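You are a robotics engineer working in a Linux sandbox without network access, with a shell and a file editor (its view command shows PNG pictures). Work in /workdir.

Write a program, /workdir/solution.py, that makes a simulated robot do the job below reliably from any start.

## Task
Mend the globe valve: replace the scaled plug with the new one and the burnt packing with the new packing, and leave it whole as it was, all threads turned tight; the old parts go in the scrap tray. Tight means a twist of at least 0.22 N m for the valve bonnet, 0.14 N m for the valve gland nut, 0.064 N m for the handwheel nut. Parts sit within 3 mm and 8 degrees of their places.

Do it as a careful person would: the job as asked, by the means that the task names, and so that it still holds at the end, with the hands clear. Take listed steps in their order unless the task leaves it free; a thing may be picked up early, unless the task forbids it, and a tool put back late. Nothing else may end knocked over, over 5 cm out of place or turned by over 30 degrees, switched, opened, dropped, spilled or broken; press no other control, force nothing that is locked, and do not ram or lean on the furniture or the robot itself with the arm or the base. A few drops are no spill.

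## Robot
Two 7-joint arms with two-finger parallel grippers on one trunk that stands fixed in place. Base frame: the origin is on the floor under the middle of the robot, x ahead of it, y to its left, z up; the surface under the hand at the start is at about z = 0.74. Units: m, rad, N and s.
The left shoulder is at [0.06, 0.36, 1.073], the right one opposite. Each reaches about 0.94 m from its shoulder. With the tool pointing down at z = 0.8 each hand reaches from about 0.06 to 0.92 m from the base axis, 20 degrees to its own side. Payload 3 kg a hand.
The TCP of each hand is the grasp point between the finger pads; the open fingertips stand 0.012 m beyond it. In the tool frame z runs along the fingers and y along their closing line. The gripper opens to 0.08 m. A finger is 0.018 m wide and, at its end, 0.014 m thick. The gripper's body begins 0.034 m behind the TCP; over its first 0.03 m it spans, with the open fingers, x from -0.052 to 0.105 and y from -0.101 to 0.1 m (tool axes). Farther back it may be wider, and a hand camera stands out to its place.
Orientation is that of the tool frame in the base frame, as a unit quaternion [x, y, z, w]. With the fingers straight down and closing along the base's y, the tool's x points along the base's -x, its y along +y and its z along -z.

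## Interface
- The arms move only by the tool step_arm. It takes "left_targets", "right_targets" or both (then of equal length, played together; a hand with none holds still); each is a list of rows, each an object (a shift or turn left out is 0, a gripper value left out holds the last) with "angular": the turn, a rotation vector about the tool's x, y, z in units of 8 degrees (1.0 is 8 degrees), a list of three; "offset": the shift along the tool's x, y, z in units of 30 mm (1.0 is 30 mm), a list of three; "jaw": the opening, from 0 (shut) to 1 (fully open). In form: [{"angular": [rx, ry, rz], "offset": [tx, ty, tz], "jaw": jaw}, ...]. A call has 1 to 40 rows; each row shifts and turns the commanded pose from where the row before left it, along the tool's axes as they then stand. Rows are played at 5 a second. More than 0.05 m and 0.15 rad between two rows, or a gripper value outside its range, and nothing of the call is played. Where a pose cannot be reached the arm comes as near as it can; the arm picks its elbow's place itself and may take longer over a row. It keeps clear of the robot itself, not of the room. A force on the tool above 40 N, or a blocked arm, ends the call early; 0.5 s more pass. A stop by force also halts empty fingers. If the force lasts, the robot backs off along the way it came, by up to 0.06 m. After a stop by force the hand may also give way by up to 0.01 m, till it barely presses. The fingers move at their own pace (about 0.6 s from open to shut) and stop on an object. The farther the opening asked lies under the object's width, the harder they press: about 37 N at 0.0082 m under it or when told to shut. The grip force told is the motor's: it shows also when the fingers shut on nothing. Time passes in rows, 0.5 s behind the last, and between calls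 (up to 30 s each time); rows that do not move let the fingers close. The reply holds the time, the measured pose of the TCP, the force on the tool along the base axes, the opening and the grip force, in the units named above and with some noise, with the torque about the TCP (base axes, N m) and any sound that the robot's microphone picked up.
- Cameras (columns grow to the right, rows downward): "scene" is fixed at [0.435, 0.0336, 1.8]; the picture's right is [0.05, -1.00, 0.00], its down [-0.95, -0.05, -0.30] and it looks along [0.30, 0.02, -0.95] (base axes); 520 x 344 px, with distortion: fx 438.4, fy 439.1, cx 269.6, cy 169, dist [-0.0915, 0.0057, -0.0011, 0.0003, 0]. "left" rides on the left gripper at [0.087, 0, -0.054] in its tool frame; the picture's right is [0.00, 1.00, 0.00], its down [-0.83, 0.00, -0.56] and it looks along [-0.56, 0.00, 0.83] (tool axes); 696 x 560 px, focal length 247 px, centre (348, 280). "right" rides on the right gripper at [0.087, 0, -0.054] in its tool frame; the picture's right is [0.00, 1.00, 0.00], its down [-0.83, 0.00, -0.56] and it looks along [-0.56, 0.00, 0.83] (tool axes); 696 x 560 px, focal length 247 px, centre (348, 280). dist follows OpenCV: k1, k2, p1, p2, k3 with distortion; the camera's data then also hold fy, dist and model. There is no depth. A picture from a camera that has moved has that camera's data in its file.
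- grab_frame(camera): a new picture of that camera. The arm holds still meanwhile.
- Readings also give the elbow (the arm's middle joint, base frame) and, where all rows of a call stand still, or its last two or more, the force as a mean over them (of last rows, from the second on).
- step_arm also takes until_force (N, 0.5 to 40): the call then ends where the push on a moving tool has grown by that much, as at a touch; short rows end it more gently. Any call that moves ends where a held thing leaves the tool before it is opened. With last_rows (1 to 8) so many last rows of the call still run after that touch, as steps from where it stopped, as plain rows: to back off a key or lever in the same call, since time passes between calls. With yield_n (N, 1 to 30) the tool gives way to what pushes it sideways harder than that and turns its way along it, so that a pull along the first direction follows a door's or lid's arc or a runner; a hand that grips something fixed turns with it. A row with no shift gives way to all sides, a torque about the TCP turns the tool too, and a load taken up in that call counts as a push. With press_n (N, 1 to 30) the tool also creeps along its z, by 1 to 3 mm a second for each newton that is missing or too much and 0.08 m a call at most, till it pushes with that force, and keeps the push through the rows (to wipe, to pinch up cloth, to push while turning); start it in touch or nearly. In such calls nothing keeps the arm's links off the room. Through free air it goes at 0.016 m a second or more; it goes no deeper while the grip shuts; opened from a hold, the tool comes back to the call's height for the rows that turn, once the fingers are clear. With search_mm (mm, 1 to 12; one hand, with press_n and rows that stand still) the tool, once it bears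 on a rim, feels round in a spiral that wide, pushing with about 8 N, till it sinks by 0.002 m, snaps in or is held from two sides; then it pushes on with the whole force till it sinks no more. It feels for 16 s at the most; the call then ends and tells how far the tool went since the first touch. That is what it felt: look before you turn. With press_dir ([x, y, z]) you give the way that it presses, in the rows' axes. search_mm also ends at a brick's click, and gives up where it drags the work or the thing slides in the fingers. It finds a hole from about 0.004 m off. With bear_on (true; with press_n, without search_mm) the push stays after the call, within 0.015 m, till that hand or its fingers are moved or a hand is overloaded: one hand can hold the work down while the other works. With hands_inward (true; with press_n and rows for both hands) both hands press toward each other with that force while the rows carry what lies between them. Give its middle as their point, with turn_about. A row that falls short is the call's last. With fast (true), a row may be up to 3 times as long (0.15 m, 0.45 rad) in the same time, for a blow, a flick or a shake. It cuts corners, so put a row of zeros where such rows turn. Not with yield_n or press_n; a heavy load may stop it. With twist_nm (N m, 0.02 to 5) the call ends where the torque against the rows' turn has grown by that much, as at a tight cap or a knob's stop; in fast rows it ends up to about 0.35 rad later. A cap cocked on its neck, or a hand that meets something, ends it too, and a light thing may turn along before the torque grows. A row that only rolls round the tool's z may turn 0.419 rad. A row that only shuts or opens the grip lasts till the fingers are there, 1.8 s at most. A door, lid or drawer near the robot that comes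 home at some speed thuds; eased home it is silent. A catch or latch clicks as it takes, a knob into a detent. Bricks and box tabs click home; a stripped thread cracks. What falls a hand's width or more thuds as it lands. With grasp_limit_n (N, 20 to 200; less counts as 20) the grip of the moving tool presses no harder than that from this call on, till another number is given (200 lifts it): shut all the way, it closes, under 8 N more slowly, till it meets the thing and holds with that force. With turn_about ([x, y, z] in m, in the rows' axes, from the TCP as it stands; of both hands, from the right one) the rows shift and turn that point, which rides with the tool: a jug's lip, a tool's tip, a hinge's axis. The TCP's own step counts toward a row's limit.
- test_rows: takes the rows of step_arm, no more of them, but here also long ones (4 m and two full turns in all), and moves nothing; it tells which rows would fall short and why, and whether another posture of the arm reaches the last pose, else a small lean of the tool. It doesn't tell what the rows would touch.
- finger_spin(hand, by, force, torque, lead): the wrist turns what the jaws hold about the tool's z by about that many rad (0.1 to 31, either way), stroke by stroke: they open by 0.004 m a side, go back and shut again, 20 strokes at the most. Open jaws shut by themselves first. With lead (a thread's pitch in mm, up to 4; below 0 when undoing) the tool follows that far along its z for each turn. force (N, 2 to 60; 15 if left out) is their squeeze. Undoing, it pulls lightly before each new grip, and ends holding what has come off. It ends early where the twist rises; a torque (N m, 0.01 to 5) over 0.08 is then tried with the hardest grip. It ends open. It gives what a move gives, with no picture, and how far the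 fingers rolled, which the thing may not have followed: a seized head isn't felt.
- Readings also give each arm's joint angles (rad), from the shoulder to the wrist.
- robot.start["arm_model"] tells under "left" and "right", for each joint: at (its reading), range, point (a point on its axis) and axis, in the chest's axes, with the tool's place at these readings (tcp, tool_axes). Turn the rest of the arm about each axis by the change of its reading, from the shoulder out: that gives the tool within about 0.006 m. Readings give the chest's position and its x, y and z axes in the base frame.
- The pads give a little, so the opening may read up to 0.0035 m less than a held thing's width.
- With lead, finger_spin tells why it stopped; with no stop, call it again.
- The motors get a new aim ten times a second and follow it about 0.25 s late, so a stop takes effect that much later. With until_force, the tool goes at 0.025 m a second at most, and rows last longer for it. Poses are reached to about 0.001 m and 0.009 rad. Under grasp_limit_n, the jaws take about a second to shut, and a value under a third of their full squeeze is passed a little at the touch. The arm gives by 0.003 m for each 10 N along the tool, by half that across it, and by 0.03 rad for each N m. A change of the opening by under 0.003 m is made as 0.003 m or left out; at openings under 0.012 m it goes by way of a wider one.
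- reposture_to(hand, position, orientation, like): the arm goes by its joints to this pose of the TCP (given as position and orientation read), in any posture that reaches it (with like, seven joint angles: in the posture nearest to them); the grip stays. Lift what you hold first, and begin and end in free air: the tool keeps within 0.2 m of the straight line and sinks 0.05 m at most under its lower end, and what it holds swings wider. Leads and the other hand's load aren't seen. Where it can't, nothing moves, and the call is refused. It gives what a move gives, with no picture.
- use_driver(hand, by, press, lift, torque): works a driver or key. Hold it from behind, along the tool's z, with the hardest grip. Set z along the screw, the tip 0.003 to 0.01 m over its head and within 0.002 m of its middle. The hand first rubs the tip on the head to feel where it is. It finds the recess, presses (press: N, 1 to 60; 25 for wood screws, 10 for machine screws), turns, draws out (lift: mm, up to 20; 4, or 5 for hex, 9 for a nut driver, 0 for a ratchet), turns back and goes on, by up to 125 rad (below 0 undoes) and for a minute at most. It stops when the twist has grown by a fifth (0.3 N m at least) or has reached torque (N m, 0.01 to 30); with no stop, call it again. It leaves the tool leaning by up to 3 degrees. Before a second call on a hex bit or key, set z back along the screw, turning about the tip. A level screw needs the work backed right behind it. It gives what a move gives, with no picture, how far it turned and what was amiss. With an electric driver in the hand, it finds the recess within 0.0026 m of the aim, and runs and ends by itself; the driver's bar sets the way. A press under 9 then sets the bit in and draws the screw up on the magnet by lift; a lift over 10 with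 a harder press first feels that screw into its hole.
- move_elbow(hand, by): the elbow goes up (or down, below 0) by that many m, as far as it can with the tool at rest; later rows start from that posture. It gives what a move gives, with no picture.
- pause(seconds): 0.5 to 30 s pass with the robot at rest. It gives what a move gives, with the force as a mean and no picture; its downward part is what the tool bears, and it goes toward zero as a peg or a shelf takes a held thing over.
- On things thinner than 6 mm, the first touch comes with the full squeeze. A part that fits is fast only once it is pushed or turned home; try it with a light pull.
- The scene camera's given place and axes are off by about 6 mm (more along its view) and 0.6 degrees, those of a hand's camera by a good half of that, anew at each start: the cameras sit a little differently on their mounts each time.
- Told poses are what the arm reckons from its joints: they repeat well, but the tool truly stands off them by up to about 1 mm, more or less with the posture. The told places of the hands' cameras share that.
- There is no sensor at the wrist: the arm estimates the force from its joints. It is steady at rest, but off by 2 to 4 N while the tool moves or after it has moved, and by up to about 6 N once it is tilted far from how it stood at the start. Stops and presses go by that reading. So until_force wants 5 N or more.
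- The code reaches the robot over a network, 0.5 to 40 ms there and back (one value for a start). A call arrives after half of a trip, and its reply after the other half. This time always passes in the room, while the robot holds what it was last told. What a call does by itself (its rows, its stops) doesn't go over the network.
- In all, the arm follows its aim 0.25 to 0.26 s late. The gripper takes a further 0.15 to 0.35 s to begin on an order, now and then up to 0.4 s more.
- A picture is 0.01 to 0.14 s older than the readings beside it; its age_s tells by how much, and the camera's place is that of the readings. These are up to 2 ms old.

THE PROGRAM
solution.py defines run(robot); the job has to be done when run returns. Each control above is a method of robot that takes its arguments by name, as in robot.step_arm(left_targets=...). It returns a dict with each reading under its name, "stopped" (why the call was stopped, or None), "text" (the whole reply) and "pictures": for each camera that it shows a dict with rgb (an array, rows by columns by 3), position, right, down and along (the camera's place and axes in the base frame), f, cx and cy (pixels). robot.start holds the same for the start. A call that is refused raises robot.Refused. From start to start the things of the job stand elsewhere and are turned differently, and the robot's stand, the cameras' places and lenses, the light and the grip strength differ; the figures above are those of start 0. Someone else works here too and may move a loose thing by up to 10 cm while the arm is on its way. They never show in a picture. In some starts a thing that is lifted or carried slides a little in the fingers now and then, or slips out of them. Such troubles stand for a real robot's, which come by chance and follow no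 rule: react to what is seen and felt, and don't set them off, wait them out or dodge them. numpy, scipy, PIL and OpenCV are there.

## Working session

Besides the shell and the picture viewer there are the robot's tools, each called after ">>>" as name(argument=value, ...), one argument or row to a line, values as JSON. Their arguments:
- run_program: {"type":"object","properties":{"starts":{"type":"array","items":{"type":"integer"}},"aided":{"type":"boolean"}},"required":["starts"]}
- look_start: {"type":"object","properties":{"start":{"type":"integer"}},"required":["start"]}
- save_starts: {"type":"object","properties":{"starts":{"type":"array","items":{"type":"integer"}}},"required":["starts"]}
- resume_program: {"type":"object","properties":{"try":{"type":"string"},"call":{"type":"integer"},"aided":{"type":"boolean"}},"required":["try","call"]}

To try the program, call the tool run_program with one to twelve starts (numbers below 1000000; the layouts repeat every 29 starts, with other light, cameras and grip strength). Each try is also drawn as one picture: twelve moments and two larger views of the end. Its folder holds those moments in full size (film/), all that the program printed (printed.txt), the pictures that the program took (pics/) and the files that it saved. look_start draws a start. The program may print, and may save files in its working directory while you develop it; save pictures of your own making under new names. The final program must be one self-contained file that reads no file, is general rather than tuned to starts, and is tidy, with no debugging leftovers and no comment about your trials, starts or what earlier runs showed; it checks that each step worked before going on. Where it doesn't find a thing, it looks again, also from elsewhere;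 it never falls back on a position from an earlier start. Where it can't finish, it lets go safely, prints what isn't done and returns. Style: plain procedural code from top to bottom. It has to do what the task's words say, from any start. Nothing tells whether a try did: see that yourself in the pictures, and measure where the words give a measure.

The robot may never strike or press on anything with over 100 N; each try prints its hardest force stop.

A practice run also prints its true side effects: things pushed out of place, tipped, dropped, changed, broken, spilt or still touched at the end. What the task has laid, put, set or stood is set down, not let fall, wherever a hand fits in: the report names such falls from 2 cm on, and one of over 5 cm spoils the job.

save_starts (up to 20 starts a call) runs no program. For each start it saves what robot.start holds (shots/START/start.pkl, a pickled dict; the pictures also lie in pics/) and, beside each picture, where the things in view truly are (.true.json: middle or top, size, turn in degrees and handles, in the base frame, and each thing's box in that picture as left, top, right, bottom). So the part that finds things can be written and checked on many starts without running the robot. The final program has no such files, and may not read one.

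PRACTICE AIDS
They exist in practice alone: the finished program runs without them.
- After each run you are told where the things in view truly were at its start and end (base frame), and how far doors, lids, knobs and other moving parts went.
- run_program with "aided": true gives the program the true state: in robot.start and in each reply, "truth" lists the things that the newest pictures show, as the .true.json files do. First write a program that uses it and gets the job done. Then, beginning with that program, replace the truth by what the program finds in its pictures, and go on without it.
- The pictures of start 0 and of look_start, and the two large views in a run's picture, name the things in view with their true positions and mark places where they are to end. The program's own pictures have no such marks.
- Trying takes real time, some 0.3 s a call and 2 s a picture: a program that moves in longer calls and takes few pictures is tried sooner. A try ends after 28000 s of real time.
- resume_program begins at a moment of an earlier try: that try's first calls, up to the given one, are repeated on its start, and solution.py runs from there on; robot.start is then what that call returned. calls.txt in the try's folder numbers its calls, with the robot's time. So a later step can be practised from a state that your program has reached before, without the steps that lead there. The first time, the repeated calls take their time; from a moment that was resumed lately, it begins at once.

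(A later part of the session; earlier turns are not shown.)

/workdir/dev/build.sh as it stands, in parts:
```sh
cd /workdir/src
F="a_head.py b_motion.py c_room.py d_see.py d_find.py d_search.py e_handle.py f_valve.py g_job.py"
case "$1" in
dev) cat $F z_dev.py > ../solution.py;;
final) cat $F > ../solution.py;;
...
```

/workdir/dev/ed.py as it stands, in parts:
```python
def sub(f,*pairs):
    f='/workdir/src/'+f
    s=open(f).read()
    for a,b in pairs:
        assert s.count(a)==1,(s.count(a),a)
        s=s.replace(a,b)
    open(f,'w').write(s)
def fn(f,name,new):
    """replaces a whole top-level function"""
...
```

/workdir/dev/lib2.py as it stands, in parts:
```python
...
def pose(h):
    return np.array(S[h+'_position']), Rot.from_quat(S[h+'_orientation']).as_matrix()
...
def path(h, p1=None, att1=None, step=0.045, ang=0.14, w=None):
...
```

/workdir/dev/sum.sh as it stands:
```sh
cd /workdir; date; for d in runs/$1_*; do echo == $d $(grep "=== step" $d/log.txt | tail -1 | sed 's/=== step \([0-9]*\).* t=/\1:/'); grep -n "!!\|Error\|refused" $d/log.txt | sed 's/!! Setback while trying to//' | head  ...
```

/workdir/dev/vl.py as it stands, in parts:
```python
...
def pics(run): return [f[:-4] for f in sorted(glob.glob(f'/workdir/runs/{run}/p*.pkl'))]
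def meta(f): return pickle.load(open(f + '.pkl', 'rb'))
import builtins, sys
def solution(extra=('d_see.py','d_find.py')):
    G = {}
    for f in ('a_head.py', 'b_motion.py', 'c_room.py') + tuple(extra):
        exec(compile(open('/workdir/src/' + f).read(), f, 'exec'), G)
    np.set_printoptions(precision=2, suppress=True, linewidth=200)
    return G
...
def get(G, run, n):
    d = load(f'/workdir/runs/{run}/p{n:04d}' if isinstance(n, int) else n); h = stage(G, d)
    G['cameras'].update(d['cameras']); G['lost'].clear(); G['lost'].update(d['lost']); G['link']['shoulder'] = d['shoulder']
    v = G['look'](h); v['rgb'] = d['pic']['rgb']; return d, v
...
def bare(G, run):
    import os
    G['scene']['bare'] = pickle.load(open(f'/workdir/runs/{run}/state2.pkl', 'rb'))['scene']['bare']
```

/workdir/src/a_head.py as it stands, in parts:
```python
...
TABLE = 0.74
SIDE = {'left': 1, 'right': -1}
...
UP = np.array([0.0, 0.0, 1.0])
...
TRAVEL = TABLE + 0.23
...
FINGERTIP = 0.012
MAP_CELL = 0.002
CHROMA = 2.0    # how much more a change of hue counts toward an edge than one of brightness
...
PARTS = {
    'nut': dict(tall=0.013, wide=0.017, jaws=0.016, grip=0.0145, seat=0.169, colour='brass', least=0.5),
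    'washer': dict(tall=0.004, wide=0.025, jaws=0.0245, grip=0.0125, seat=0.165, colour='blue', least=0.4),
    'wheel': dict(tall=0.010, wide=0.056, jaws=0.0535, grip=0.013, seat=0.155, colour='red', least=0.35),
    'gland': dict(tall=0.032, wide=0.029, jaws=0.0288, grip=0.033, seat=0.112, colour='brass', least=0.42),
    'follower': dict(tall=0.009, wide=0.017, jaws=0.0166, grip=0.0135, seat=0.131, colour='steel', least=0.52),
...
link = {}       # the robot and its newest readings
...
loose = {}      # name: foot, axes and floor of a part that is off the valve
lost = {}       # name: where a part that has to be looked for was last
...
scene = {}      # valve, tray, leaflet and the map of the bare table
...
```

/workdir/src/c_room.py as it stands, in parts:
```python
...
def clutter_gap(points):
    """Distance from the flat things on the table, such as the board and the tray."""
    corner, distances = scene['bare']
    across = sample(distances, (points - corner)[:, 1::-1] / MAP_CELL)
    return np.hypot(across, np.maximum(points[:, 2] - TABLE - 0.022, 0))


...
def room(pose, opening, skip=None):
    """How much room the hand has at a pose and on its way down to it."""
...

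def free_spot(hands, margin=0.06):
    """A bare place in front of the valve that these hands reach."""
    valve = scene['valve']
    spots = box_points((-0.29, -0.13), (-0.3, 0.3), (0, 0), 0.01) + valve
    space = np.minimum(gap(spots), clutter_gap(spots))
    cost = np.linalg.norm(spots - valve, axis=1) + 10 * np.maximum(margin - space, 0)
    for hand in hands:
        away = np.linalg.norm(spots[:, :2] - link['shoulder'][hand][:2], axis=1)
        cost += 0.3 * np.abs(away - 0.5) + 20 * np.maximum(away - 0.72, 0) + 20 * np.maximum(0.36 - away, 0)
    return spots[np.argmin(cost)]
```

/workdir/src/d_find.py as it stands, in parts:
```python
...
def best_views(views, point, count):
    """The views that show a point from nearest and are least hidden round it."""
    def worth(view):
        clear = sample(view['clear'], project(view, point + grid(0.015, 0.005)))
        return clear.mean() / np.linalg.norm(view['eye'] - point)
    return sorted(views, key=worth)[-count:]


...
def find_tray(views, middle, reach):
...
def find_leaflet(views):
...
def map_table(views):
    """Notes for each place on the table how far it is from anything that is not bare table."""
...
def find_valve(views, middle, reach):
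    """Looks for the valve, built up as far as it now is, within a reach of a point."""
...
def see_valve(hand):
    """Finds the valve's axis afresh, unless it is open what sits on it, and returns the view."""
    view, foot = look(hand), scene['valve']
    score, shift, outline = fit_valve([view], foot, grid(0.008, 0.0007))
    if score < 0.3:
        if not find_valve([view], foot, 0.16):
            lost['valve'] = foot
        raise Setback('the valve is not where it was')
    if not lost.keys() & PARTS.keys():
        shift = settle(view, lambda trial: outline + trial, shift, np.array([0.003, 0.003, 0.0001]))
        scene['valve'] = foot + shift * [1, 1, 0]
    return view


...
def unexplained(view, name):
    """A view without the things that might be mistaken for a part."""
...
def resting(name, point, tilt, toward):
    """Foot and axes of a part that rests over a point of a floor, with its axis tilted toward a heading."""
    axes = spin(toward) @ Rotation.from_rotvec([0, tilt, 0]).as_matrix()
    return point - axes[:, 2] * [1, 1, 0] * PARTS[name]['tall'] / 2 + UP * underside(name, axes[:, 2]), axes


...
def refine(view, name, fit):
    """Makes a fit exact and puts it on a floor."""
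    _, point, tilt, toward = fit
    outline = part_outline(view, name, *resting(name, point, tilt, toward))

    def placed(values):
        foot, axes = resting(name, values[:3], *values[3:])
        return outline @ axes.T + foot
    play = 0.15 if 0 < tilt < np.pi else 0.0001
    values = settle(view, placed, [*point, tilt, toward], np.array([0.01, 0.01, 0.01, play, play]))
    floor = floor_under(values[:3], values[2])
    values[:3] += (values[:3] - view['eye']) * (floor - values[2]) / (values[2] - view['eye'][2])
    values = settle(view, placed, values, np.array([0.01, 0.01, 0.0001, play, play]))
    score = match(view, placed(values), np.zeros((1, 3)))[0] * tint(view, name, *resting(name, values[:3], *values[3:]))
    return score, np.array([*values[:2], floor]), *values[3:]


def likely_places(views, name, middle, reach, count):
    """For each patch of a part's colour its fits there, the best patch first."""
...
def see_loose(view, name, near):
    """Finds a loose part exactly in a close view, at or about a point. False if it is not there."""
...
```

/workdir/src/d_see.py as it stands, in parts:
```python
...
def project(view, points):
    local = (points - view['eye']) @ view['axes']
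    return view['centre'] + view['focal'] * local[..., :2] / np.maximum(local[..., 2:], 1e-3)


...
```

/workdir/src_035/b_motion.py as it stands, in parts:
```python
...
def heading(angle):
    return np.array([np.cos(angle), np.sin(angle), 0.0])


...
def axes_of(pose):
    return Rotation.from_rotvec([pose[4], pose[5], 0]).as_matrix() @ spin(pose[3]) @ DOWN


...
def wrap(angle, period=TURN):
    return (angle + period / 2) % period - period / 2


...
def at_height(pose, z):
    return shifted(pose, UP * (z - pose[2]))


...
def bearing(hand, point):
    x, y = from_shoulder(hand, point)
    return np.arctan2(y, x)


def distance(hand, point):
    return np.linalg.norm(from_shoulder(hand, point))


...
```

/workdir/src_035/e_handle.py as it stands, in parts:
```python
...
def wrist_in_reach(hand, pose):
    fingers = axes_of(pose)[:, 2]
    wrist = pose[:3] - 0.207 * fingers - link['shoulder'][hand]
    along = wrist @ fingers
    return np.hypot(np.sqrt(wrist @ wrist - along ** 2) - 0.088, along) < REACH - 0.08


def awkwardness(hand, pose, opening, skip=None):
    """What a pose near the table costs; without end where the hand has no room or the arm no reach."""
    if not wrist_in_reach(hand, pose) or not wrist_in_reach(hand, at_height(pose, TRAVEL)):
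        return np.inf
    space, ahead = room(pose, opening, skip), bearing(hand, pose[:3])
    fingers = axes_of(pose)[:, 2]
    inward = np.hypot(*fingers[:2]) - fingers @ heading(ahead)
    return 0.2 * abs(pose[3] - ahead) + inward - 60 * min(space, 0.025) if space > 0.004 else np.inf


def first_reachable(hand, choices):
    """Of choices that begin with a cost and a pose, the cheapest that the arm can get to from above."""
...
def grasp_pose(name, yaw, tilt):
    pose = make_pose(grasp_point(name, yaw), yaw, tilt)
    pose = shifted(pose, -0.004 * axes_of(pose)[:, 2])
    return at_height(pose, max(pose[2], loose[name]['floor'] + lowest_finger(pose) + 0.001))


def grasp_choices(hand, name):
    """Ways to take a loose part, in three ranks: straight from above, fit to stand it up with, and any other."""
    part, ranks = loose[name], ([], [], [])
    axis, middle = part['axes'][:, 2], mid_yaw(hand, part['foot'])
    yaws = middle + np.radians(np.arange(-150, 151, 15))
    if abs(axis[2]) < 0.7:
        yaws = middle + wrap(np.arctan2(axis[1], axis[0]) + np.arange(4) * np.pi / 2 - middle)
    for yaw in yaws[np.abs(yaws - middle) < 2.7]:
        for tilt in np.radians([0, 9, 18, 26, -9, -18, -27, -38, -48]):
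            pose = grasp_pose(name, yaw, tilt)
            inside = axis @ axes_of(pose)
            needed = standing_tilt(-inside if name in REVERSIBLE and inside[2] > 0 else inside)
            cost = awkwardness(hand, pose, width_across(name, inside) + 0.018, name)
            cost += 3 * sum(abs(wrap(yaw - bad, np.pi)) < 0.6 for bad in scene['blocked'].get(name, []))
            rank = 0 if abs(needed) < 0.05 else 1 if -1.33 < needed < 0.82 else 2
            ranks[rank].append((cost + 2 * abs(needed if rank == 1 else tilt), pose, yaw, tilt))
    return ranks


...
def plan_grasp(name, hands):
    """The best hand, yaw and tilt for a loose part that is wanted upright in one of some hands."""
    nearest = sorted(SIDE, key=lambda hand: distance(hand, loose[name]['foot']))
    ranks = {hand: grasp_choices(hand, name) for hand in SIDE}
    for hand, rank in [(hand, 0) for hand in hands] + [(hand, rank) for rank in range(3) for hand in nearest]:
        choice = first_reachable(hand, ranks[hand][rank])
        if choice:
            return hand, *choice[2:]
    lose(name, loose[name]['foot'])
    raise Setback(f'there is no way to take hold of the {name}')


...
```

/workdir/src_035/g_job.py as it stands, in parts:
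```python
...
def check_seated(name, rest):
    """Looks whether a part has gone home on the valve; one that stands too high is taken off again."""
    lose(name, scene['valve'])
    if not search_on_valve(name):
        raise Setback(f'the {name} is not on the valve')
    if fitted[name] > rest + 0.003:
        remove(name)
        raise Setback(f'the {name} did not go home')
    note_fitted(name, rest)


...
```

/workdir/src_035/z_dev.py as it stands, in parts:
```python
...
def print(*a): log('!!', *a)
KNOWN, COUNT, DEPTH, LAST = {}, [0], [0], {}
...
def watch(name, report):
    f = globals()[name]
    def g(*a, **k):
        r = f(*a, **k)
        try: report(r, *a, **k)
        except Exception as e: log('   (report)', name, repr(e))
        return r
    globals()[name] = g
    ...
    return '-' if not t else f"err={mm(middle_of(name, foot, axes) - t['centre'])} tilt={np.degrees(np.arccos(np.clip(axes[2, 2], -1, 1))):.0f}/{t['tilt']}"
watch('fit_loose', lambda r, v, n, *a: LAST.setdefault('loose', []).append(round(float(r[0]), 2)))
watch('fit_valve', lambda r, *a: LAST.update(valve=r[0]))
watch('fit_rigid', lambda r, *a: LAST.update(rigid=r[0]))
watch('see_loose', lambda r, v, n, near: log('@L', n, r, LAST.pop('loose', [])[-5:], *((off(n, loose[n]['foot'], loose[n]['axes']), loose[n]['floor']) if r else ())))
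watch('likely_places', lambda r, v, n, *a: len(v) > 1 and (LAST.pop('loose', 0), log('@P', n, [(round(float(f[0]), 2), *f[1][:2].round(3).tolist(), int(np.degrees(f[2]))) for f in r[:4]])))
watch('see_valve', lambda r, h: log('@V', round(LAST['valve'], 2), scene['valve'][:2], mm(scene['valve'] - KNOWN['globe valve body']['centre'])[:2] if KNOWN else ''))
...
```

```bash
cd /workdir; python - <<'E'
import sys; sys.path.insert(0,'dev')
from ed import *
sub('d_find.py',
("""    if not lost.keys() & PARTS.keys():
""","""    if all('plug' in name for name in lost.keys() & PARTS.keys()):
"""),
('''"""Finds the valve's axis afresh, unless it is open what sits on it, and returns the view."""''','''"""Returns a view of the valve, and finds its axis afresh unless a lost part may be hiding it."""'''))
sub('g_job.py',("fitted[name] > rest + 0.003","fitted[name] > rest + 0.0035"))
E
cat > dev/t11.py <<'E'
# survey search for the spares from stored survey views
import sys,time; sys.path.insert(0,'/workdir/dev')
import vl, numpy as np, cv2, glob, pickle
G=vl.solution(('d_see.py','d_find.py','d_search.py','e_handle.py')); globals().update({k:v for k,v in G.items() if not k.startswith('__')})
for run in sys.argv[1:]:
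    fs=[f for f in vl.pics(run) if 'look_round' in vl.meta(f)['tag']][:6]
    vs=[vl.get(G,run,f)[1] for f in fs]; d=vl.meta(fs[-1])
    t=time.time(); print(run, find_valve(best_views(vs, scene['valve'] + UP * 0.1, 3), scene['valve'], 0.05), 1000*(scene['valve']-d['known']['globe valve body']['centre'])[:2], np.degrees(scene['valve yaw']), d['known']['globe valve body']['yaw']+90)
    map_table(vs); find_leaflet(vs); print(find_tray(vs,scene['valve'],0.55), 1000*(scene['tray'][0]-d['known']['scrap tray']['centre']), scene.get('leaflet'), d['known']['globe valve leaflet']['centre'])
    for name in ('new plug','new packing'):
        P=likely_places([unexplained(v,name) for v in vs],name,scene['valve'],0.55,8); k=d['known'][name]
        print('  ',name,k['tilt'],[(round(float(p[0][0]),2),int(1000*np.linalg.norm((p[0][1]-k['centre'])[:2])),int(np.degrees(p[0][2]))) for p in P[:4]])
        s,pt,ti,tw=P[0][0]; foot,axes=resting(name,pt,ti,tw); loose[name]=dict(foot=foot,axes=axes,floor=TABLE)
        scene['blocked']={}; link['roll range']={h:[-2.9,2.9] for h in SIDE}
        print('      ',[[sum(c[0]<np.inf for c in r) for r in grasp_choices(h,name)] for h in SIDE])
    print('  t',time.time()-t)
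E
python dev/t11.py 035_start1 035_start12 035_start18 035_start20 035_start24 035_start25; grep -n "range" -m1 -A0 start0/*.json 2>/dev/null | head -2
```

```text
035_start1 True [0.13 1.61] 0.0 0.0
True [  2.13   0.61 -11.  ] (array([ 0.8 , -0.06,  0.74]), np.float64(0.10471975511965978)) [0.886, -0.049, 0.873]
   new plug 0 [(0.59, 1, 0), (0.16, 474, 0), (0.09, 554, 80), (0.09, 519, 0)]
       [[np.int64(21), np.int64(168), 0], [np.int64(21), np.int64(91), 0]]
   new packing 0 [(0.78, 1, 0), (0.06, 115, 90), (0.05, 162, 90), (0.03, 188, 90)]
       [[np.int64(21), np.int64(139), 0], [np.int64(0), np.int64(0), 0]]
  t 11.814205408096313
035_start12 True [-0.7   0.39] 0.0 0.0
True [ -1.7    0.39 -11.  ] (array([ 0.89, -0.09,  0.74]), np.float64(-0.017453292519943295)) [0.989, -0.093, 0.873]
   new plug 0 [(0.61, 2, 0), (0.15, 619, 80), (0.14, 538, 0), (0.13, 603, 98)]
       [[np.int64(21), np.int64(149), 0], [np.int64(0), np.int64(0), 0]]
   new packing 90 [(0.46, 12, 90), (0.13, 168, 90), (0.12, 170, 90), (0.1, 192, 90)]
       [[0, np.int64(0), np.int64(0)], [0, np.int64(0), np.int64(0)]]
  t 9.821338653564453
035_start18 True [-1.51 -1.19] 0.0 0.0
True [ -1.51   1.81 -11.  ] (array([ 0.95, -0.06,  0.74]), np.float64(-0.09599310885968812)) [1.04, -0.064, 0.873]
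   new plug 0 [(0.58, 1, 0), (0.15, 615, 0), (0.1, 685, 80), (0.09, 83, 98)]
       [[np.int64(21), np.int64(91), 0], [np.int64(0), np.int64(0), 0]]
   new packing 180 [(0.64, 4, 0), (0.24, 206, 90), (0.18, 737, 90), (0.14, 105, 0)]
       [[np.int64(0), np.int64(0), 0], [np.int64(0), np.int64(0), 0]]
  t 10.154326915740967
035_start20 True [-1.9  -0.81] 0.0 0.0
True [ -2.9   -1.81 -11.  ] (array([0.85, 0.01, 0.74]), np.float64(-0.017453292519943295)) [0.949, 0.005, 0.873]
   new plug 0 [(0.64, 4, 0), (0.12, 185, 98), (0.11, 394, 0), (0.1, 302, 0)]
       [[np.int64(21), np.int64(96), 0], [np.int64(0), np.int64(0), 0]]
   new packing 90 [(0.53, 2, 90), (0.36, 583, 90), (0.27, 767, 90), (0.09, 104, 90)]
       [[0, np.int64(3), np.int64(15)], [0, np.int64(0), np.int64(0)]]
  t 10.32089114189148
035_start24 True [ 0.88 -0.39] 0.0 0.0
True [ -1.12  -0.39 -11.  ] (array([0.92, 0.04, 0.74]), np.float64(-0.017453292519943295)) [1.012, 0.042, 0.873]
   new plug 79 [(0.35, 1, 80), (0.13, 455, 0), (0.1, 150, 98), (0.07, 159, 0)]
       [[0, np.int64(2), np.int64(14)], [0, np.int64(0), np.int64(0)]]
   new packing 0 [(0.81, 0, 0), (0.09, 275, 90), (0.03, 362, 90), (0.02, 380, 90)]
       [[np.int64(21), np.int64(152), 0], [np.int64(21), np.int64(142), 0]]
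  t 12.249200344085693
035_start25 True [0.13 1.61] 0.0 0.0
True [ -0.87  -1.39 -11.  ] (array([ 0.8 , -0.04,  0.74]), np.float64(0.0)) [0.888, -0.041, 0.873]
   new plug 78 [(0.38, 1, 80), (0.16, 358, 80), (0.1, 451, 80), (0.1, 373, 0)]
       [[0, np.int64(2), np.int64(15)], [0, np.int64(2), np.int64(20)]]
   new packing 0 [(0.75, 0, 0), (0.18, 490, 90), (0.06, 163, 90), (0.05, 375, 90)]
       [[np.int64(21), np.int64(102), 0], [np.int64(21), np.int64(50), 0]]
  t 10.91720724105835
```

```bash
cd /workdir; cat > /tmp/g.py <<'E'
import sys,time; sys.path.insert(0,'/workdir/dev')
import vl, numpy as np, cv2, glob, pickle
G=vl.solution(('d_see.py','d_find.py','d_search.py','e_handle.py')); globals().update({k:v for k,v in G.items() if not k.startswith('__')})
run='035_start12'
for f in vl.pics(run):
    m=vl.meta(f)
    if 'look_at' in m['tag'] and m['hand']=='left':
        d,v=vl.get(G,run,f); vl.bare(G,run); c=np.array(d['known']['new packing']['centre']); print(f,project(v,c))
        if np.linalg.norm(c-v['eye'])<0.25: break
print(see_loose(v,'new packing',c),loose['new packing'],link['shoulder'],distance('left',c))
link['roll range']={h:[-2.9,2.9] for h in SIDE}
axis=loose['new packing']['axes'][:,2]; y0=np.arctan2(axis[1],axis[0])
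for yaw in y0+np.arange(4)*np.pi/2:
    for tilt in np.radians([0,18,26,35,-27,-38,-48]):
        p=grasp_pose('new packing',yaw,tilt); print('%.0f %.0f'%(np.degrees(wrap(yaw)),np.degrees(tilt)),wrist_in_reach('left',p),wrist_in_reach('left',at_height(p,TRAVEL)),'%.3f'%room(p,0.035,'new packing'),end=' | ')
    print()
cv2.imwrite('/workdir/pics/m.png',v['rgb'][::-1,::-1,::-1])
E
python /tmp/g.py
```

```text
/workdir/runs/035_start12/p0051 [309.57 420.98]
/workdir/runs/035_start12/p0057 [349.71 367.23]
True {'foot': array([0.88, 0.23, 0.75]), 'axes': array([[ 0.16,  0.1 ,  0.98],
       [-0.02,  1.  , -0.1 ],
       [-0.99,  0.  ,  0.16]]), 'floor': np.float64(0.74)} {'left': array([0.06, 0.36, 1.07]), 'right': array([ 0.06, -0.36,  1.07])} 0.8344210072331593
-6 0 False False 0.021 | -6 18 True True 0.005 | -6 26 True True 0.000 | -6 35 True True -0.003 | -6 -27 False False 0.006 | -6 -38 False False 0.004 | -6 -48 False False 0.004 | 
84 0 False False 0.024 | 84 18 False False 0.005 | 84 26 False False 0.000 | 84 35 False False -0.003 | 84 -27 False False 0.024 | 84 -38 False False 0.021 | 84 -48 False False 0.009 | 
174 0 False False 0.021 | 174 18 False False 0.010 | 174 26 False False 0.006 | 174 35 False False -0.003 | 174 -27 True True 0.008 | 174 -38 True True 0.000 | 174 -48 True True 0.000 | 
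-96 0 False False 0.025 | -96 18 False False 0.024 | -96 26 False False 0.015 | -96 35 False False -0.003 | -96 -27 False False 0.008 | -96 -38 False False 0.000 | -96 -48 False False 0.000 | 
```

View /workdir/pics/m.png

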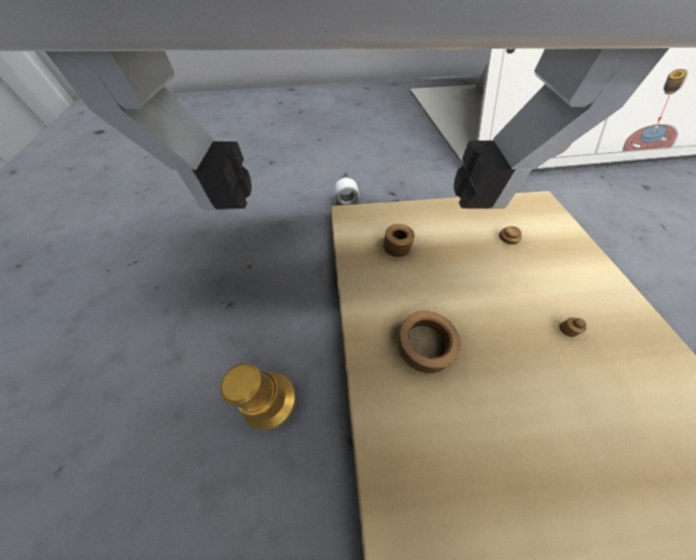

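```bash
cd /workdir; python - <<'E'
import sys; sys.path.insert(0,'dev')
from ed import *
sub('c_room.py',("""    return np.hypot(across, np.maximum(points[:, 2] - TABLE - 0.022, 0))
""","""    above = points[:, 2] - TABLE - 0.022
    return np.where(across > 0, np.hypot(across, np.maximum(above, 0)), above)
"""),("def free_spot(hands, margin=0.06):","def free_spot(hands, margin=0.07):"))
fn('e_handle.py','awkwardness','''
def awkwardness(hand, pose, opening, skip=None):
    """What a pose near the table costs: much where the hand barely fits, without end where it can't go."""
    if not wrist_in_reach(hand, pose) or not wrist_in_reach(hand, at_height(pose, TRAVEL)):
        return np.inf
    space, ahead = room(pose, opening, skip), bearing(hand, pose[:3])
    fingers = axes_of(pose)[:, 2]
    inward = np.hypot(*fingers[:2]) - fingers @ heading(ahead)
    cost = 0.2 * abs(pose[3] - ahead) + inward - 60 * min(space, 0.025) + TIGHT * (space < 0.004)
    return cost if space > -0.001 else np.inf
''')
sub('a_head.py',("MAP_CELL = 0.002","TIGHT = 100     # the cost of a pose in which the hand barely fits\nMAP_CELL = 0.002"))
sub('e_handle.py',
('"""Ways to take a loose part, in three ranks: straight from above, fit to stand it up with, and any other."""\n    part, ranks = loose[name], ([], [], [])',
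 '"""Ways to take a loose part, in four ranks: straight from above, fit to stand it up with, other, and tight."""\n    part, ranks = loose[name], ([], [], [], [])'),
("[0, 9, 18, 26, -9, -18, -27, -38, -48]","[0, 9, 14, 18, 22, 26, -9, -16, -22, -27, -32, -38, -48]"),
("rank = 0 if abs(needed) < 0.05 else 1 if","rank = 3 if cost > TIGHT / 2 else 0 if abs(needed) < 0.05 else 1 if"),
("for rank in range(3) for hand","for rank in range(4) for hand"))
sub('d_find.py',("""    play = 0.15 if 0 < tilt < np.pi else 0.0001
""","""    lying = 0 < tilt < np.pi
    play = [0.15 if lying and PARTS[name]['tall'] > 0.04 else 0.0001, 0.15 if lying else 0.0001]
"""),("np.array([0.01, 0.01, 0.01, play, play])","np.array([0.01, 0.01, 0.01, *play])"),("np.array([0.01, 0.01, 0.0001, play, play])","np.array([0.01, 0.01, 0.0001, *play])"))
sub('z_dev.py',("watch('fit_loose', lambda r, v, n, *a: LAST.setdefault('loose', []).append(round(float(r[0]), 2)))","watch('refine', lambda r, v, n, *a: LAST.setdefault('loose', []).append(round(float(r[0]), 2)))"),
("LAST.pop('loose', [])[-5:]","sorted(LAST.pop('loose', []))[-2:]"),
("[(round(float(f[0]), 2), *f[1][:2].round(3).tolist(), int(np.degrees(f[2]))) for f in r[:4]]","[(round(float(f[0]), 2), *f[1][:2].round(3).tolist(), int(np.degrees(f[2]))) for f, *_ in r[:4]]"))
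E
python /tmp/g.py | head -5; sh dev/build.sh dev; cat dev/cfg.json; df -h /workdir | tail -1; du -sh runs
```

```text
/workdir/runs/035_start12/p0051 [309.57 420.98]
/workdir/runs/035_start12/p0057 [349.71 367.23]
True {'foot': array([0.89, 0.23, 0.74]), 'axes': array([[ 1.,  0.,  0.],
       [-0.,  1., -0.],
       [-0.,  0.,  1.]]), 'floor': np.float64(0.74)} {'left': array([0.06, 0.36, 1.07]), 'right': array([ 0.06, -0.36,  1.07])} 0.8344210072331593
unused {'time', 'os'}
lines 1674 long []
{}
/dev/vda        252G  3.7G   78G   5% /
2.1G	runs
```

>>> run_program(
  starts=[12,18,0,3,19,2,4,5,6,7,8,9],
  aided=true,
)

```text
start 12: the program ran to its end; ended at 610 s after 468 calls; force stops 0; side effects: none; picture: runs/036_start12/film.png
truly, at the start (base frame, m): new plug middle [0.744, 0.284, 0.765], turned -152.0 degrees; new packing middle [0.884, 0.23, 0.749], turned 89.0 degrees; red handwheel middle [0.735, -0.07, 0.9], turned -90.0 degrees; wheel washer middle [0.735, -0.07, 0.907], turned -90.0 degrees; valve bonnet middle [0.735, -0.07, 0.836], turned -90.0 degrees; valve gland nut middle [0.735, -0.07, 0.868], turned -90.0 degrees; handwheel nut middle [0.735, -0.07, 0.916], turned -90.0 degrees; globe scrap top [0.704, -0.282, 0.744], turned -73.0 degrees; valve spares board middle [0.766, 0.165, 0.75], turned -93.0 degrees
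truly, at the end (base frame, m): new packing middle [0.884, 0.23, 0.749], turned 89.0 degrees; valve spindle middle [0.735, -0.069, 0.87], turned -89.0 degrees; gland follower middle [0.525, -0.101, 0.744], turned -84.0 degrees; red handwheel middle [0.606, -0.171, 0.745], turned -94.0 degrees; wheel washer middle [0.605, -0.17, 0.752], turned -95.0 degrees; valve bonnet middle [0.735, -0.069, 0.842], turned -13.0 degrees; valve gland nut middle [0.604, -0.011, 0.756], turned -49.0 degrees; handwheel nut middle [0.605, -0.09, 0.746], turned 118.0 degrees; scaled plug middle [0.708, -0.303, 0.769], turned -108.0 degrees; burnt packing middle [0.697, -0.265, 0.749], turned -45.0 degrees; globe scrap top [0.704, -0.282, 0.744], turned -73.0 degrees

start 18: the program ran to its end; ended at 1275 s after 986 calls; force stops 0; side effects: none; picture: runs/036_start18/film.png
truly, at the start (base frame, m): new plug middle [0.831, 0.306, 0.765], turned -101.0 degrees; new packing middle [0.84, 0.29, 0.745], turned 157.0 degrees; red handwheel middle [0.785, -0.07, 0.9], turned -90.0 degrees; wheel washer middle [0.785, -0.07, 0.907], turned -90.0 degrees; valve bonnet middle [0.785, -0.07, 0.836], turned -90.0 degrees; valve gland nut middle [0.785, -0.07, 0.868], turned -90.0 degrees; handwheel nut middle [0.785, -0.07, 0.916], turned -90.0 degrees; globe scrap top [0.753, -0.339, 0.744], turned -79.0 degrees; valve spares board middle [0.793, 0.173, 0.75], turned -86.0 degrees; scrap tray middle [0.753, -0.339, 0.751], turned -79.0 degrees
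truly, at the end (base frame, m): valve spindle middle [0.783, -0.07, 0.87], turned -89.0 degrees; red handwheel middle [0.783, -0.07, 0.9], turned -87.0 degrees; wheel washer middle [0.779, -0.084, 0.906], turned 39.0 degrees; valve bonnet middle [0.784, -0.07, 0.836], turned -57.0 degrees; valve gland nut middle [0.784, -0.07, 0.868], turned 125.0 degrees; handwheel nut middle [0.653, -0.091, 0.746], turned 115.0 degrees; scaled plug middle [0.757, -0.36, 0.769], turned -117.0 degrees; burnt packing middle [0.745, -0.319, 0.749], turned -72.0 degrees; globe scrap top [0.753, -0.339, 0.744], turned -79.0 degrees

start 0: the program ran to its end; ended at 678 s after 548 calls; force stops 0; side effects: none; picture: runs/036_start0/film.png
truly, at the start (base frame, m): new plug middle [0.866, 0.223, 0.765], turned -129.0 degrees; new packing middle [0.867, 0.365, 0.745], turned -106.0 degrees; red handwheel middle [0.735, 0.03, 0.9], turned -90.0 degrees; wheel washer middle [0.735, 0.03, 0.907], turned -90.0 degrees; valve bonnet middle [0.735, 0.03, 0.836], turned -90.0 degrees; valve gland nut middle [0.735, 0.03, 0.868], turned -90.0 degrees; handwheel nut middle [0.735, 0.03, 0.916], turned -90.0 degrees; globe scrap top [0.709, -0.191, 0.744], turned -68.0 degrees; valve spares board middle [0.723, 0.303, 0.75], turned -81.0 degrees; globe valve body middle [0.735, 0.03, 0.781], turned -90.0 degrees; scrap tray middle [0.709, -0.191, 0.751], turned -68.0 degrees
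truly, at the end (base frame, m): new packing middle [0.867, 0.365, 0.745], turned -106.0 degrees; valve spindle middle [0.735, 0.031, 0.87], turned -84.0 degrees; gland follower middle [0.525, -0.009, 0.744], turned -83.0 degrees; red handwheel middle [0.605, -0.069, 0.745], turned -89.0 degrees; wheel washer middle [0.612, -0.063, 0.752], turned -80.0 degrees; valve bonnet middle [0.735, 0.031, 0.842], turned -18.0 degrees; valve gland nut middle [0.605, 0.091, 0.756], turned -95.0 degrees; handwheel nut middle [0.605, 0.011, 0.746], turned -12.0 degrees; scaled plug middle [0.717, -0.208, 0.769], turned -106.0 degrees; burnt packing middle [0.701, -0.173, 0.749], turned -39.0 degrees; globe scrap top [0.709, -0.191, 0.744], turned -68.0 degrees

start 3: the program ran to its end; ended at 1157 s after 742 calls; force stops 0; side effects: none; picture: runs/036_start3/film.png
truly, at the start (base frame, m): new plug middle [0.679, 0.36, 0.774], turned 156.0 degrees; new packing middle [0.908, 0.369, 0.745], turned 25.0 degrees; red handwheel middle [0.735, 0.08, 0.9], turned -90.0 degrees; wheel washer middle [0.735, 0.08, 0.907], turned -90.0 degrees; valve bonnet middle [0.735, 0.08, 0.836], turned -90.0 degrees; valve gland nut middle [0.735, 0.08, 0.868], turned -90.0 degrees; handwheel nut middle [0.735, 0.08, 0.916], turned -90.0 degrees; globe scrap top [0.745, -0.167, 0.744], turned -54.0 degrees; scrap tray middle [0.745, -0.167, 0.751], turned -54.0 degrees
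truly, at the end (base frame, m): valve spindle middle [0.733, 0.083, 0.87], turned -91.0 degrees; red handwheel middle [0.732, 0.083, 0.9], turned -91.0 degrees; wheel washer middle [0.732, 0.083, 0.907], turned -90.0 degrees; valve bonnet middle [0.732, 0.083, 0.836], turned -155.0 degrees; valve gland nut middle [0.732, 0.083, 0.868], turned 81.0 degrees; handwheel nut middle [0.733, 0.083, 0.916], turned 152.0 degrees; scaled plug middle [0.756, -0.185, 0.769], turned 172.0 degrees; burnt packing middle [0.732, -0.153, 0.749], turned 116.0 degrees; globe scrap top [0.745, -0.167, 0.744], turned -54.0 degrees; yellow duster middle [0.518, -0.645, 0.759], its own corners [[0.622, -0.724, 0.756], [0.555, -0.627, 0.743], [0.515, -0.489, 0.741], [0.435, -0.733, 0.741]], 35% lying open

start 19: the program ran to its end; ended at 876 s after 583 calls; force stops 0; side effects: none; picture: runs/036_start19/film.png
truly, at the start (base frame, m): new plug middle [0.752, 0.045, 0.765], turned -112.0 degrees; new packing middle [0.471, 0.004, 0.745], turned -41.0 degrees; red handwheel middle [0.635, -0.07, 0.9], turned -90.0 degrees; wheel washer middle [0.635, -0.07, 0.907], turned -90.0 degrees; valve bonnet middle [0.635, -0.07, 0.836], turned -90.0 degrees; valve gland nut middle [0.635, -0.07, 0.868], turned -90.0 degrees; handwheel nut middle [0.635, -0.07, 0.916], turned -90.0 degrees; globe scrap top [0.651, -0.316, 0.744], turned -80.0 degrees; valve spares board middle [0.623, 0.213, 0.75], turned -105.0 degrees; scrap tray middle [0.651, -0.316, 0.751], turned -80.0 degrees; globe valve body middle [0.635, -0.07, 0.781], turned -90.0 degrees
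truly, at the end (base frame, m): valve spindle middle [0.633, -0.07, 0.87], turned -98.0 degrees; red handwheel middle [0.633, -0.07, 0.9], turned -93.0 degrees; wheel washer middle [0.633, -0.07, 0.907], turned -87.0 degrees; valve bonnet middle [0.633, -0.07, 0.836], turned 0.0 degrees; valve gland nut middle [0.633, -0.07, 0.868], turned 82.0 degrees; handwheel nut middle [0.633, -0.07, 0.916], turned 156.0 degrees; scaled plug middle [0.653, -0.336, 0.769], turned -114.0 degrees; burnt packing middle [0.651, -0.295, 0.749], turned -32.0 degrees; globe scrap top [0.651, -0.316, 0.744], turned -80.0 degrees; scrap tray middle [0.651, -0.316, 0.751], turned -80.0 degrees

start 2: the program ran to its end; ended at 930 s after 607 calls; force stops 0; side effects: none; picture: runs/036_start2/film.png
truly, at the start (base frame, m): new plug middle [0.761, 0.09, 0.765], turned -78.0 degrees; new packing middle [0.726, 0.356, 0.754], turned 167.0 degrees; valve spindle middle [0.635, 0.03, 0.87], turned -90.0 degrees; red handwheel middle [0.635, 0.03, 0.9], turned -90.0 degrees; wheel washer middle [0.635, 0.03, 0.907], turned -90.0 degrees; valve bonnet middle [0.635, 0.03, 0.836], turned -90.0 degrees; valve gland nut middle [0.635, 0.03, 0.868], turned -90.0 degrees; handwheel nut middle [0.635, 0.03, 0.916], turned -90.0 degrees; globe scrap top [0.659, -0.198, 0.744], turned -100.0 degrees; scrap tray middle [0.659, -0.198, 0.751], turned -100.0 degrees; globe valve body middle [0.635, 0.03, 0.781], turned -90.0 degrees; valve spares board middle [0.644, 0.311, 0.75], turned -74.0 degrees
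truly, at the end (base frame, m): valve spindle middle [0.632, 0.03, 0.87], turned -90.0 degrees; red handwheel middle [0.632, 0.03, 0.9], turned -89.0 degrees; wheel washer middle [0.632, 0.03, 0.907], turned -90.0 degrees; valve bonnet middle [0.632, 0.03, 0.836], turned 12.0 degrees; valve gland nut middle [0.632, 0.03, 0.868], turned 89.0 degrees; handwheel nut middle [0.632, 0.03, 0.916], turned 164.0 degrees; scaled plug middle [0.655, -0.217, 0.769], turned -113.0 degrees; burnt packing middle [0.661, -0.178, 0.749], turned -7.0 degrees; globe scrap top [0.659, -0.198, 0.744], turned -100.0 degrees; valve spares board middle [0.644, 0.311, 0.75], turned -74.0 degrees

start 4: the program ran to its end; ended at 933 s after 584 calls; force stops 0; side effects: none; picture: runs/036_start4/film.png
truly, at the start (base frame, m): new plug middle [0.821, 0.319, 0.765], turned 92.0 degrees; new packing middle [0.576, 0.137, 0.745], turned 3.0 degrees; valve spindle middle [0.685, 0.03, 0.87], turned -90.0 degrees; red handwheel middle [0.685, 0.03, 0.9], turned -90.0 degrees; wheel washer middle [0.685, 0.03, 0.907], turned -90.0 degrees; valve bonnet middle [0.685, 0.03, 0.836], turned -90.0 degrees; valve gland nut middle [0.685, 0.03, 0.868], turned -90.0 degrees; handwheel nut middle [0.685, 0.03, 0.916], turned -90.0 degrees; globe scrap top [0.716, -0.218, 0.744], turned -74.0 degrees; scrap tray middle [0.716, -0.218, 0.751], turned -74.0 degrees; valve spares board middle [0.661, 0.311, 0.75], turned -102.0 degrees; globe valve body middle [0.685, 0.03, 0.781], turned -90.0 degrees
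truly, at the end (base frame, m): valve spindle middle [0.685, 0.031, 0.87], turned -91.0 degrees; red handwheel middle [0.685, 0.031, 0.9], turned -90.0 degrees; wheel washer middle [0.685, 0.031, 0.907], turned -85.0 degrees; valve bonnet middle [0.685, 0.03, 0.836], turned -6.0 degrees; valve gland nut middle [0.685, 0.03, 0.868], turned 145.0 degrees; handwheel nut middle [0.685, 0.031, 0.916], turned 162.0 degrees; scaled plug middle [0.72, -0.238, 0.769], turned -112.0 degrees; burnt packing middle [0.711, -0.2, 0.749], turned -29.0 degrees; globe scrap top [0.716, -0.218, 0.744], turned -74.0 degrees; valve spares board middle [0.661, 0.311, 0.75], turned -102.0 degrees

start 5: the program ran to its end; ended at 591 s after 458 calls; force stops 0; side effects: none; picture: runs/036_start5/film.png
truly, at the start (base frame, m): new plug middle [0.723, 0.392, 0.774], turned 55.0 degrees; new packing middle [0.696, 0.257, 0.754], turned -51.0 degrees; red handwheel middle [0.635, 0.03, 0.9], turned -90.0 degrees; wheel washer middle [0.635, 0.03, 0.907], turned -90.0 degrees; valve bonnet middle [0.635, 0.03, 0.836], turned -90.0 degrees; valve gland nut middle [0.635, 0.03, 0.868], turned -90.0 degrees; handwheel nut middle [0.635, 0.03, 0.916], turned -90.0 degrees; globe scrap top [0.615, -0.176, 0.744], turned -71.0 degrees
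truly, at the end (base frame, m): new packing middle [0.696, 0.257, 0.754], turned -51.0 degrees; valve spindle middle [0.634, 0.03, 0.87], turned -84.0 degrees; gland follower middle [0.425, -0.01, 0.744], turned -110.0 degrees; red handwheel middle [0.506, 0.08, 0.745], turned -94.0 degrees; wheel washer middle [0.506, 0.08, 0.752], turned -94.0 degrees; valve bonnet middle [0.634, 0.03, 0.842], turned -2.0 degrees; valve gland nut middle [0.505, -0.081, 0.756], turned -87.0 degrees; handwheel nut middle [0.505, -0.001, 0.746], turned 102.0 degrees; scaled plug middle [0.621, -0.197, 0.769], turned -108.0 degrees; burnt packing middle [0.606, -0.157, 0.749], turned -26.0 degrees; globe scrap top [0.615, -0.176, 0.744], turned -71.0 degrees; valve spares board middle [0.659, 0.304, 0.75], turned -80.0 degrees

start 6: the program ran to its end; ended at 925 s after 593 calls; force stops 0; side effects: none; picture: runs/036_start6/film.png
truly, at the start (base frame, m): new plug middle [0.68, 0.356, 0.774], turned 134.0 degrees; new packing middle [0.791, 0.272, 0.745], turned -124.0 degrees; red handwheel middle [0.635, 0.03, 0.9], turned -90.0 degrees; wheel washer middle [0.635, 0.03, 0.907], turned -90.0 degrees; valve bonnet middle [0.635, 0.03, 0.836], turned -90.0 degrees; valve gland nut middle [0.635, 0.03, 0.868], turned -90.0 degrees; handwheel nut middle [0.635, 0.03, 0.916], turned -90.0 degrees; globe scrap top [0.668, -0.178, 0.744], turned -69.0 degrees; valve spares board middle [0.641, 0.28, 0.75], turned -96.0 degrees; scrap tray middle [0.668, -0.178, 0.751], turned -69.0 degrees; globe valve body middle [0.635, 0.03, 0.781], turned -90.0 degrees
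truly, at the end (base frame, m): valve spindle middle [0.633, 0.03, 0.87], turned -88.0 degrees; red handwheel middle [0.633, 0.03, 0.9], turned -88.0 degrees; wheel washer middle [0.633, 0.03, 0.907], turned -97.0 degrees; valve bonnet middle [0.633, 0.03, 0.836], turned -3.0 degrees; valve gland nut middle [0.633, 0.03, 0.868], turned 88.0 degrees; handwheel nut middle [0.633, 0.03, 0.916], turned 166.0 degrees; scaled plug middle [0.674, -0.197, 0.769], turned -110.0 degrees; burnt packing middle [0.658, -0.158, 0.749], turned -28.0 degrees; globe scrap top [0.668, -0.178, 0.744], turned -69.0 degrees; valve spares board middle [0.641, 0.28, 0.75], turned -96.0 degrees

start 7: the program ran to its end; ended at 917 s after 585 calls; force stops 0; side effects: none; picture: runs/036_start7/film.png
truly, at the start (base frame, m): new plug middle [0.574, 0.202, 0.774], turned -107.0 degrees; new packing middle [0.755, 0.268, 0.745], turned 64.0 degrees; valve spindle middle [0.635, -0.02, 0.87], turned -90.0 degrees; red handwheel middle [0.635, -0.02, 0.9], turned -90.0 degrees; wheel washer middle [0.635, -0.02, 0.907], turned -90.0 degrees; valve bonnet middle [0.635, -0.02, 0.836], turned -90.0 degrees; valve gland nut middle [0.635, -0.02, 0.868], turned -90.0 degrees; handwheel nut middle [0.635, -0.02, 0.916], turned -90.0 degrees; globe scrap top [0.608, -0.223, 0.744], turned -89.0 degrees; valve spares board middle [0.613, 0.218, 0.75], turned -92.0 degrees; scrap tray middle [0.608, -0.223, 0.751], turned -89.0 degrees; globe valve body middle [0.635, -0.02, 0.781], turned -90.0 degrees
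truly, at the end (base frame, m): valve spindle middle [0.632, -0.02, 0.87], turned -90.0 degrees; red handwheel middle [0.632, -0.02, 0.9], turned -90.0 degrees; wheel washer middle [0.632, -0.02, 0.907], turned -83.0 degrees; valve bonnet middle [0.632, -0.021, 0.836], turned -2.0 degrees; valve gland nut middle [0.632, -0.021, 0.868], turned 126.0 degrees; handwheel nut middle [0.632, -0.02, 0.916], turned 169.0 degrees; scaled plug middle [0.606, -0.242, 0.769], turned -109.0 degrees; burnt packing middle [0.607, -0.202, 0.749], turned -8.0 degrees; globe scrap top [0.608, -0.223, 0.744], turned -89.0 degrees; scrap tray middle [0.608, -0.223, 0.751], turned -89.0 degrees; valve spares board middle [0.613, 0.218, 0.75], turned -92.0 degrees

start 8: the program ran to its end; ended at 941 s after 603 calls; force stops 0; side effects: none; picture: runs/036_start8/film.png
truly, at the start (base frame, m): new plug middle [0.832, 0.174, 0.765], turned 71.0 degrees; new packing middle [0.773, -0.044, 0.745], turned -161.0 degrees; red handwheel middle [0.685, -0.12, 0.9], turned -90.0 degrees; wheel washer middle [0.685, -0.12, 0.907], turned -90.0 degrees; valve bonnet middle [0.685, -0.12, 0.836], turned -90.0 degrees; valve gland nut middle [0.685, -0.12, 0.868], turned -90.0 degrees; handwheel nut middle [0.685, -0.12, 0.916], turned -90.0 degrees; globe scrap top [0.719, -0.323, 0.744], turned -88.0 degrees; valve spares board middle [0.66, 0.164, 0.75], turned -98.0 degrees
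truly, at the end (base frame, m): valve spindle middle [0.684, -0.12, 0.87], turned -84.0 degrees; red handwheel middle [0.684, -0.12, 0.9], turned -86.0 degrees; wheel washer middle [0.684, -0.12, 0.907], turned -63.0 degrees; valve bonnet middle [0.683, -0.12, 0.836], turned -7.0 degrees; valve gland nut middle [0.683, -0.12, 0.868], turned 77.0 degrees; handwheel nut middle [0.684, -0.12, 0.916], turned -68.0 degrees; scaled plug middle [0.723, -0.343, 0.769], turned -109.0 degrees; burnt packing middle [0.718, -0.302, 0.749], turned -15.0 degrees; globe scrap top [0.719, -0.323, 0.744], turned -88.0 degrees

start 9: the program ran to its end; ended at 916 s after 580 calls; force stops 0; side effects: none; picture: runs/036_start9/film.png
truly, at the start (base frame, m): new plug middle [0.637, 0.198, 0.774], turned -159.0 degrees; new packing middle [0.583, 0.041, 0.745], turned -4.0 degrees; red handwheel middle [0.685, -0.07, 0.9], turned -90.0 degrees; wheel washer middle [0.685, -0.07, 0.907], turned -90.0 degrees; valve bonnet middle [0.685, -0.07, 0.836], turned -90.0 degrees; valve gland nut middle [0.685, -0.07, 0.868], turned -90.0 degrees; handwheel nut middle [0.685, -0.07, 0.916], turned -90.0 degrees; globe scrap top [0.716, -0.301, 0.744], turned -94.0 degrees; valve spares board middle [0.69, 0.188, 0.75], turned -88.0 degrees
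truly, at the end (base frame, m): valve spindle middle [0.684, -0.069, 0.87], turned -90.0 degrees; red handwheel middle [0.684, -0.069, 0.9], turned -88.0 degrees; wheel washer middle [0.684, -0.069, 0.907], turned -94.0 degrees; valve bonnet middle [0.684, -0.069, 0.836], turned -5.0 degrees; valve gland nut middle [0.684, -0.069, 0.868], turned 80.0 degrees; handwheel nut middle [0.684, -0.069, 0.916], turned 157.0 degrees; scaled plug middle [0.714, -0.32, 0.769], turned -112.0 degrees; burnt packing middle [0.72, -0.279, 0.749], turned -28.0 degrees; globe scrap top [0.716, -0.301, 0.744], turned -94.0 degrees
```

```bash
cd /workdir; sh dev/sum.sh 036 7
```

```text
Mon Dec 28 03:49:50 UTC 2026
== runs/036_start0 12:609
93: take off the handwheel nut: the nut slipped in the fingers.
100: take off the handwheel nut: the right arm did not get through: stopped in row 1 (right hand): the held thing left the tool; the commanded pose is now the measured on
187: take off the handwheel: the wheel slipped in the fingers.
526: fit the new packing: the new packing is not where it was.
544: fit the new packing: the new packing is not where it was.
562: fit the new packing: the new packing is not where it was.
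580: fit the new packing: the new packing is not where it was.
== runs/036_start12 12:545
434: fit the new packing: the new packing has moved.
446: fit the new packing: the new packing is not where it was.
464: fit the new packing: the new packing is not where it was.
482: fit the new packing: the new packing is not where it was.
500: fit the new packing: the new packing has moved.
512: fit the new packing: the new packing is not where it was.
513:!! Not done: fit the new packing; fit the gland follower; tighten the gland nut and, through it, the bonnet; line up the spindle; fit the handwheel; fit the washer; t
== runs/036_start18 17:933
440: fit the new packing: something is in the way of the fingers at the new packing.
455: fit the new packing: something is in the way of the fingers at the new packing.
618: tighten the gland nut and, through it, the bonnet: the gland does not get tight.
694: fit the washer: the washer is not on the valve.
748:!! The washer is nowhere to be seen.
751: fit the washer: the washer has not been found.
810:!! The washer is nowhere to be seen.
== runs/036_start19 18:744
651:!! The valve is mended.
== runs/036_start2 18:795
416: fit the new packing: the new packing has moved.
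431: fit the new packing: something is in the way of the fingers at the new packing.
684:!! The valve is mended.
== runs/036_start3 18:1019
312: undo the bonnet: the bonnet does not come off its thread.
539: fit the new packing: the new packing is not where it was.
825:!! The valve is mended.
== runs/036_start4 18:785
657:!! The valve is mended.
== runs/036_start5 12:515
412: fit the new packing: the new packing is not where it was.
430: fit the new packing: the new packing is not where it was.
448: fit the new packing: the new packing is not where it was.
466: fit the new packing: the new packing is not where it was.
484: fit the new packing: the new packing is not where it was.
502: fit the new packing: the new packing is not where it was.
503:!! Not done: fit the new packing; fit the gland follower; tighten the gland nut and, through it, the bonnet; line up the spindle; fit the handwheel; fit the washer; t
== runs/036_start6 18:787
660:!! The valve is mended.
== runs/036_start7 18:781
657:!! The valve is mended.
== runs/036_start8 18:797
674:!! The valve is mended.
== runs/036_start9 18:778
649:!! The valve is mended.
```

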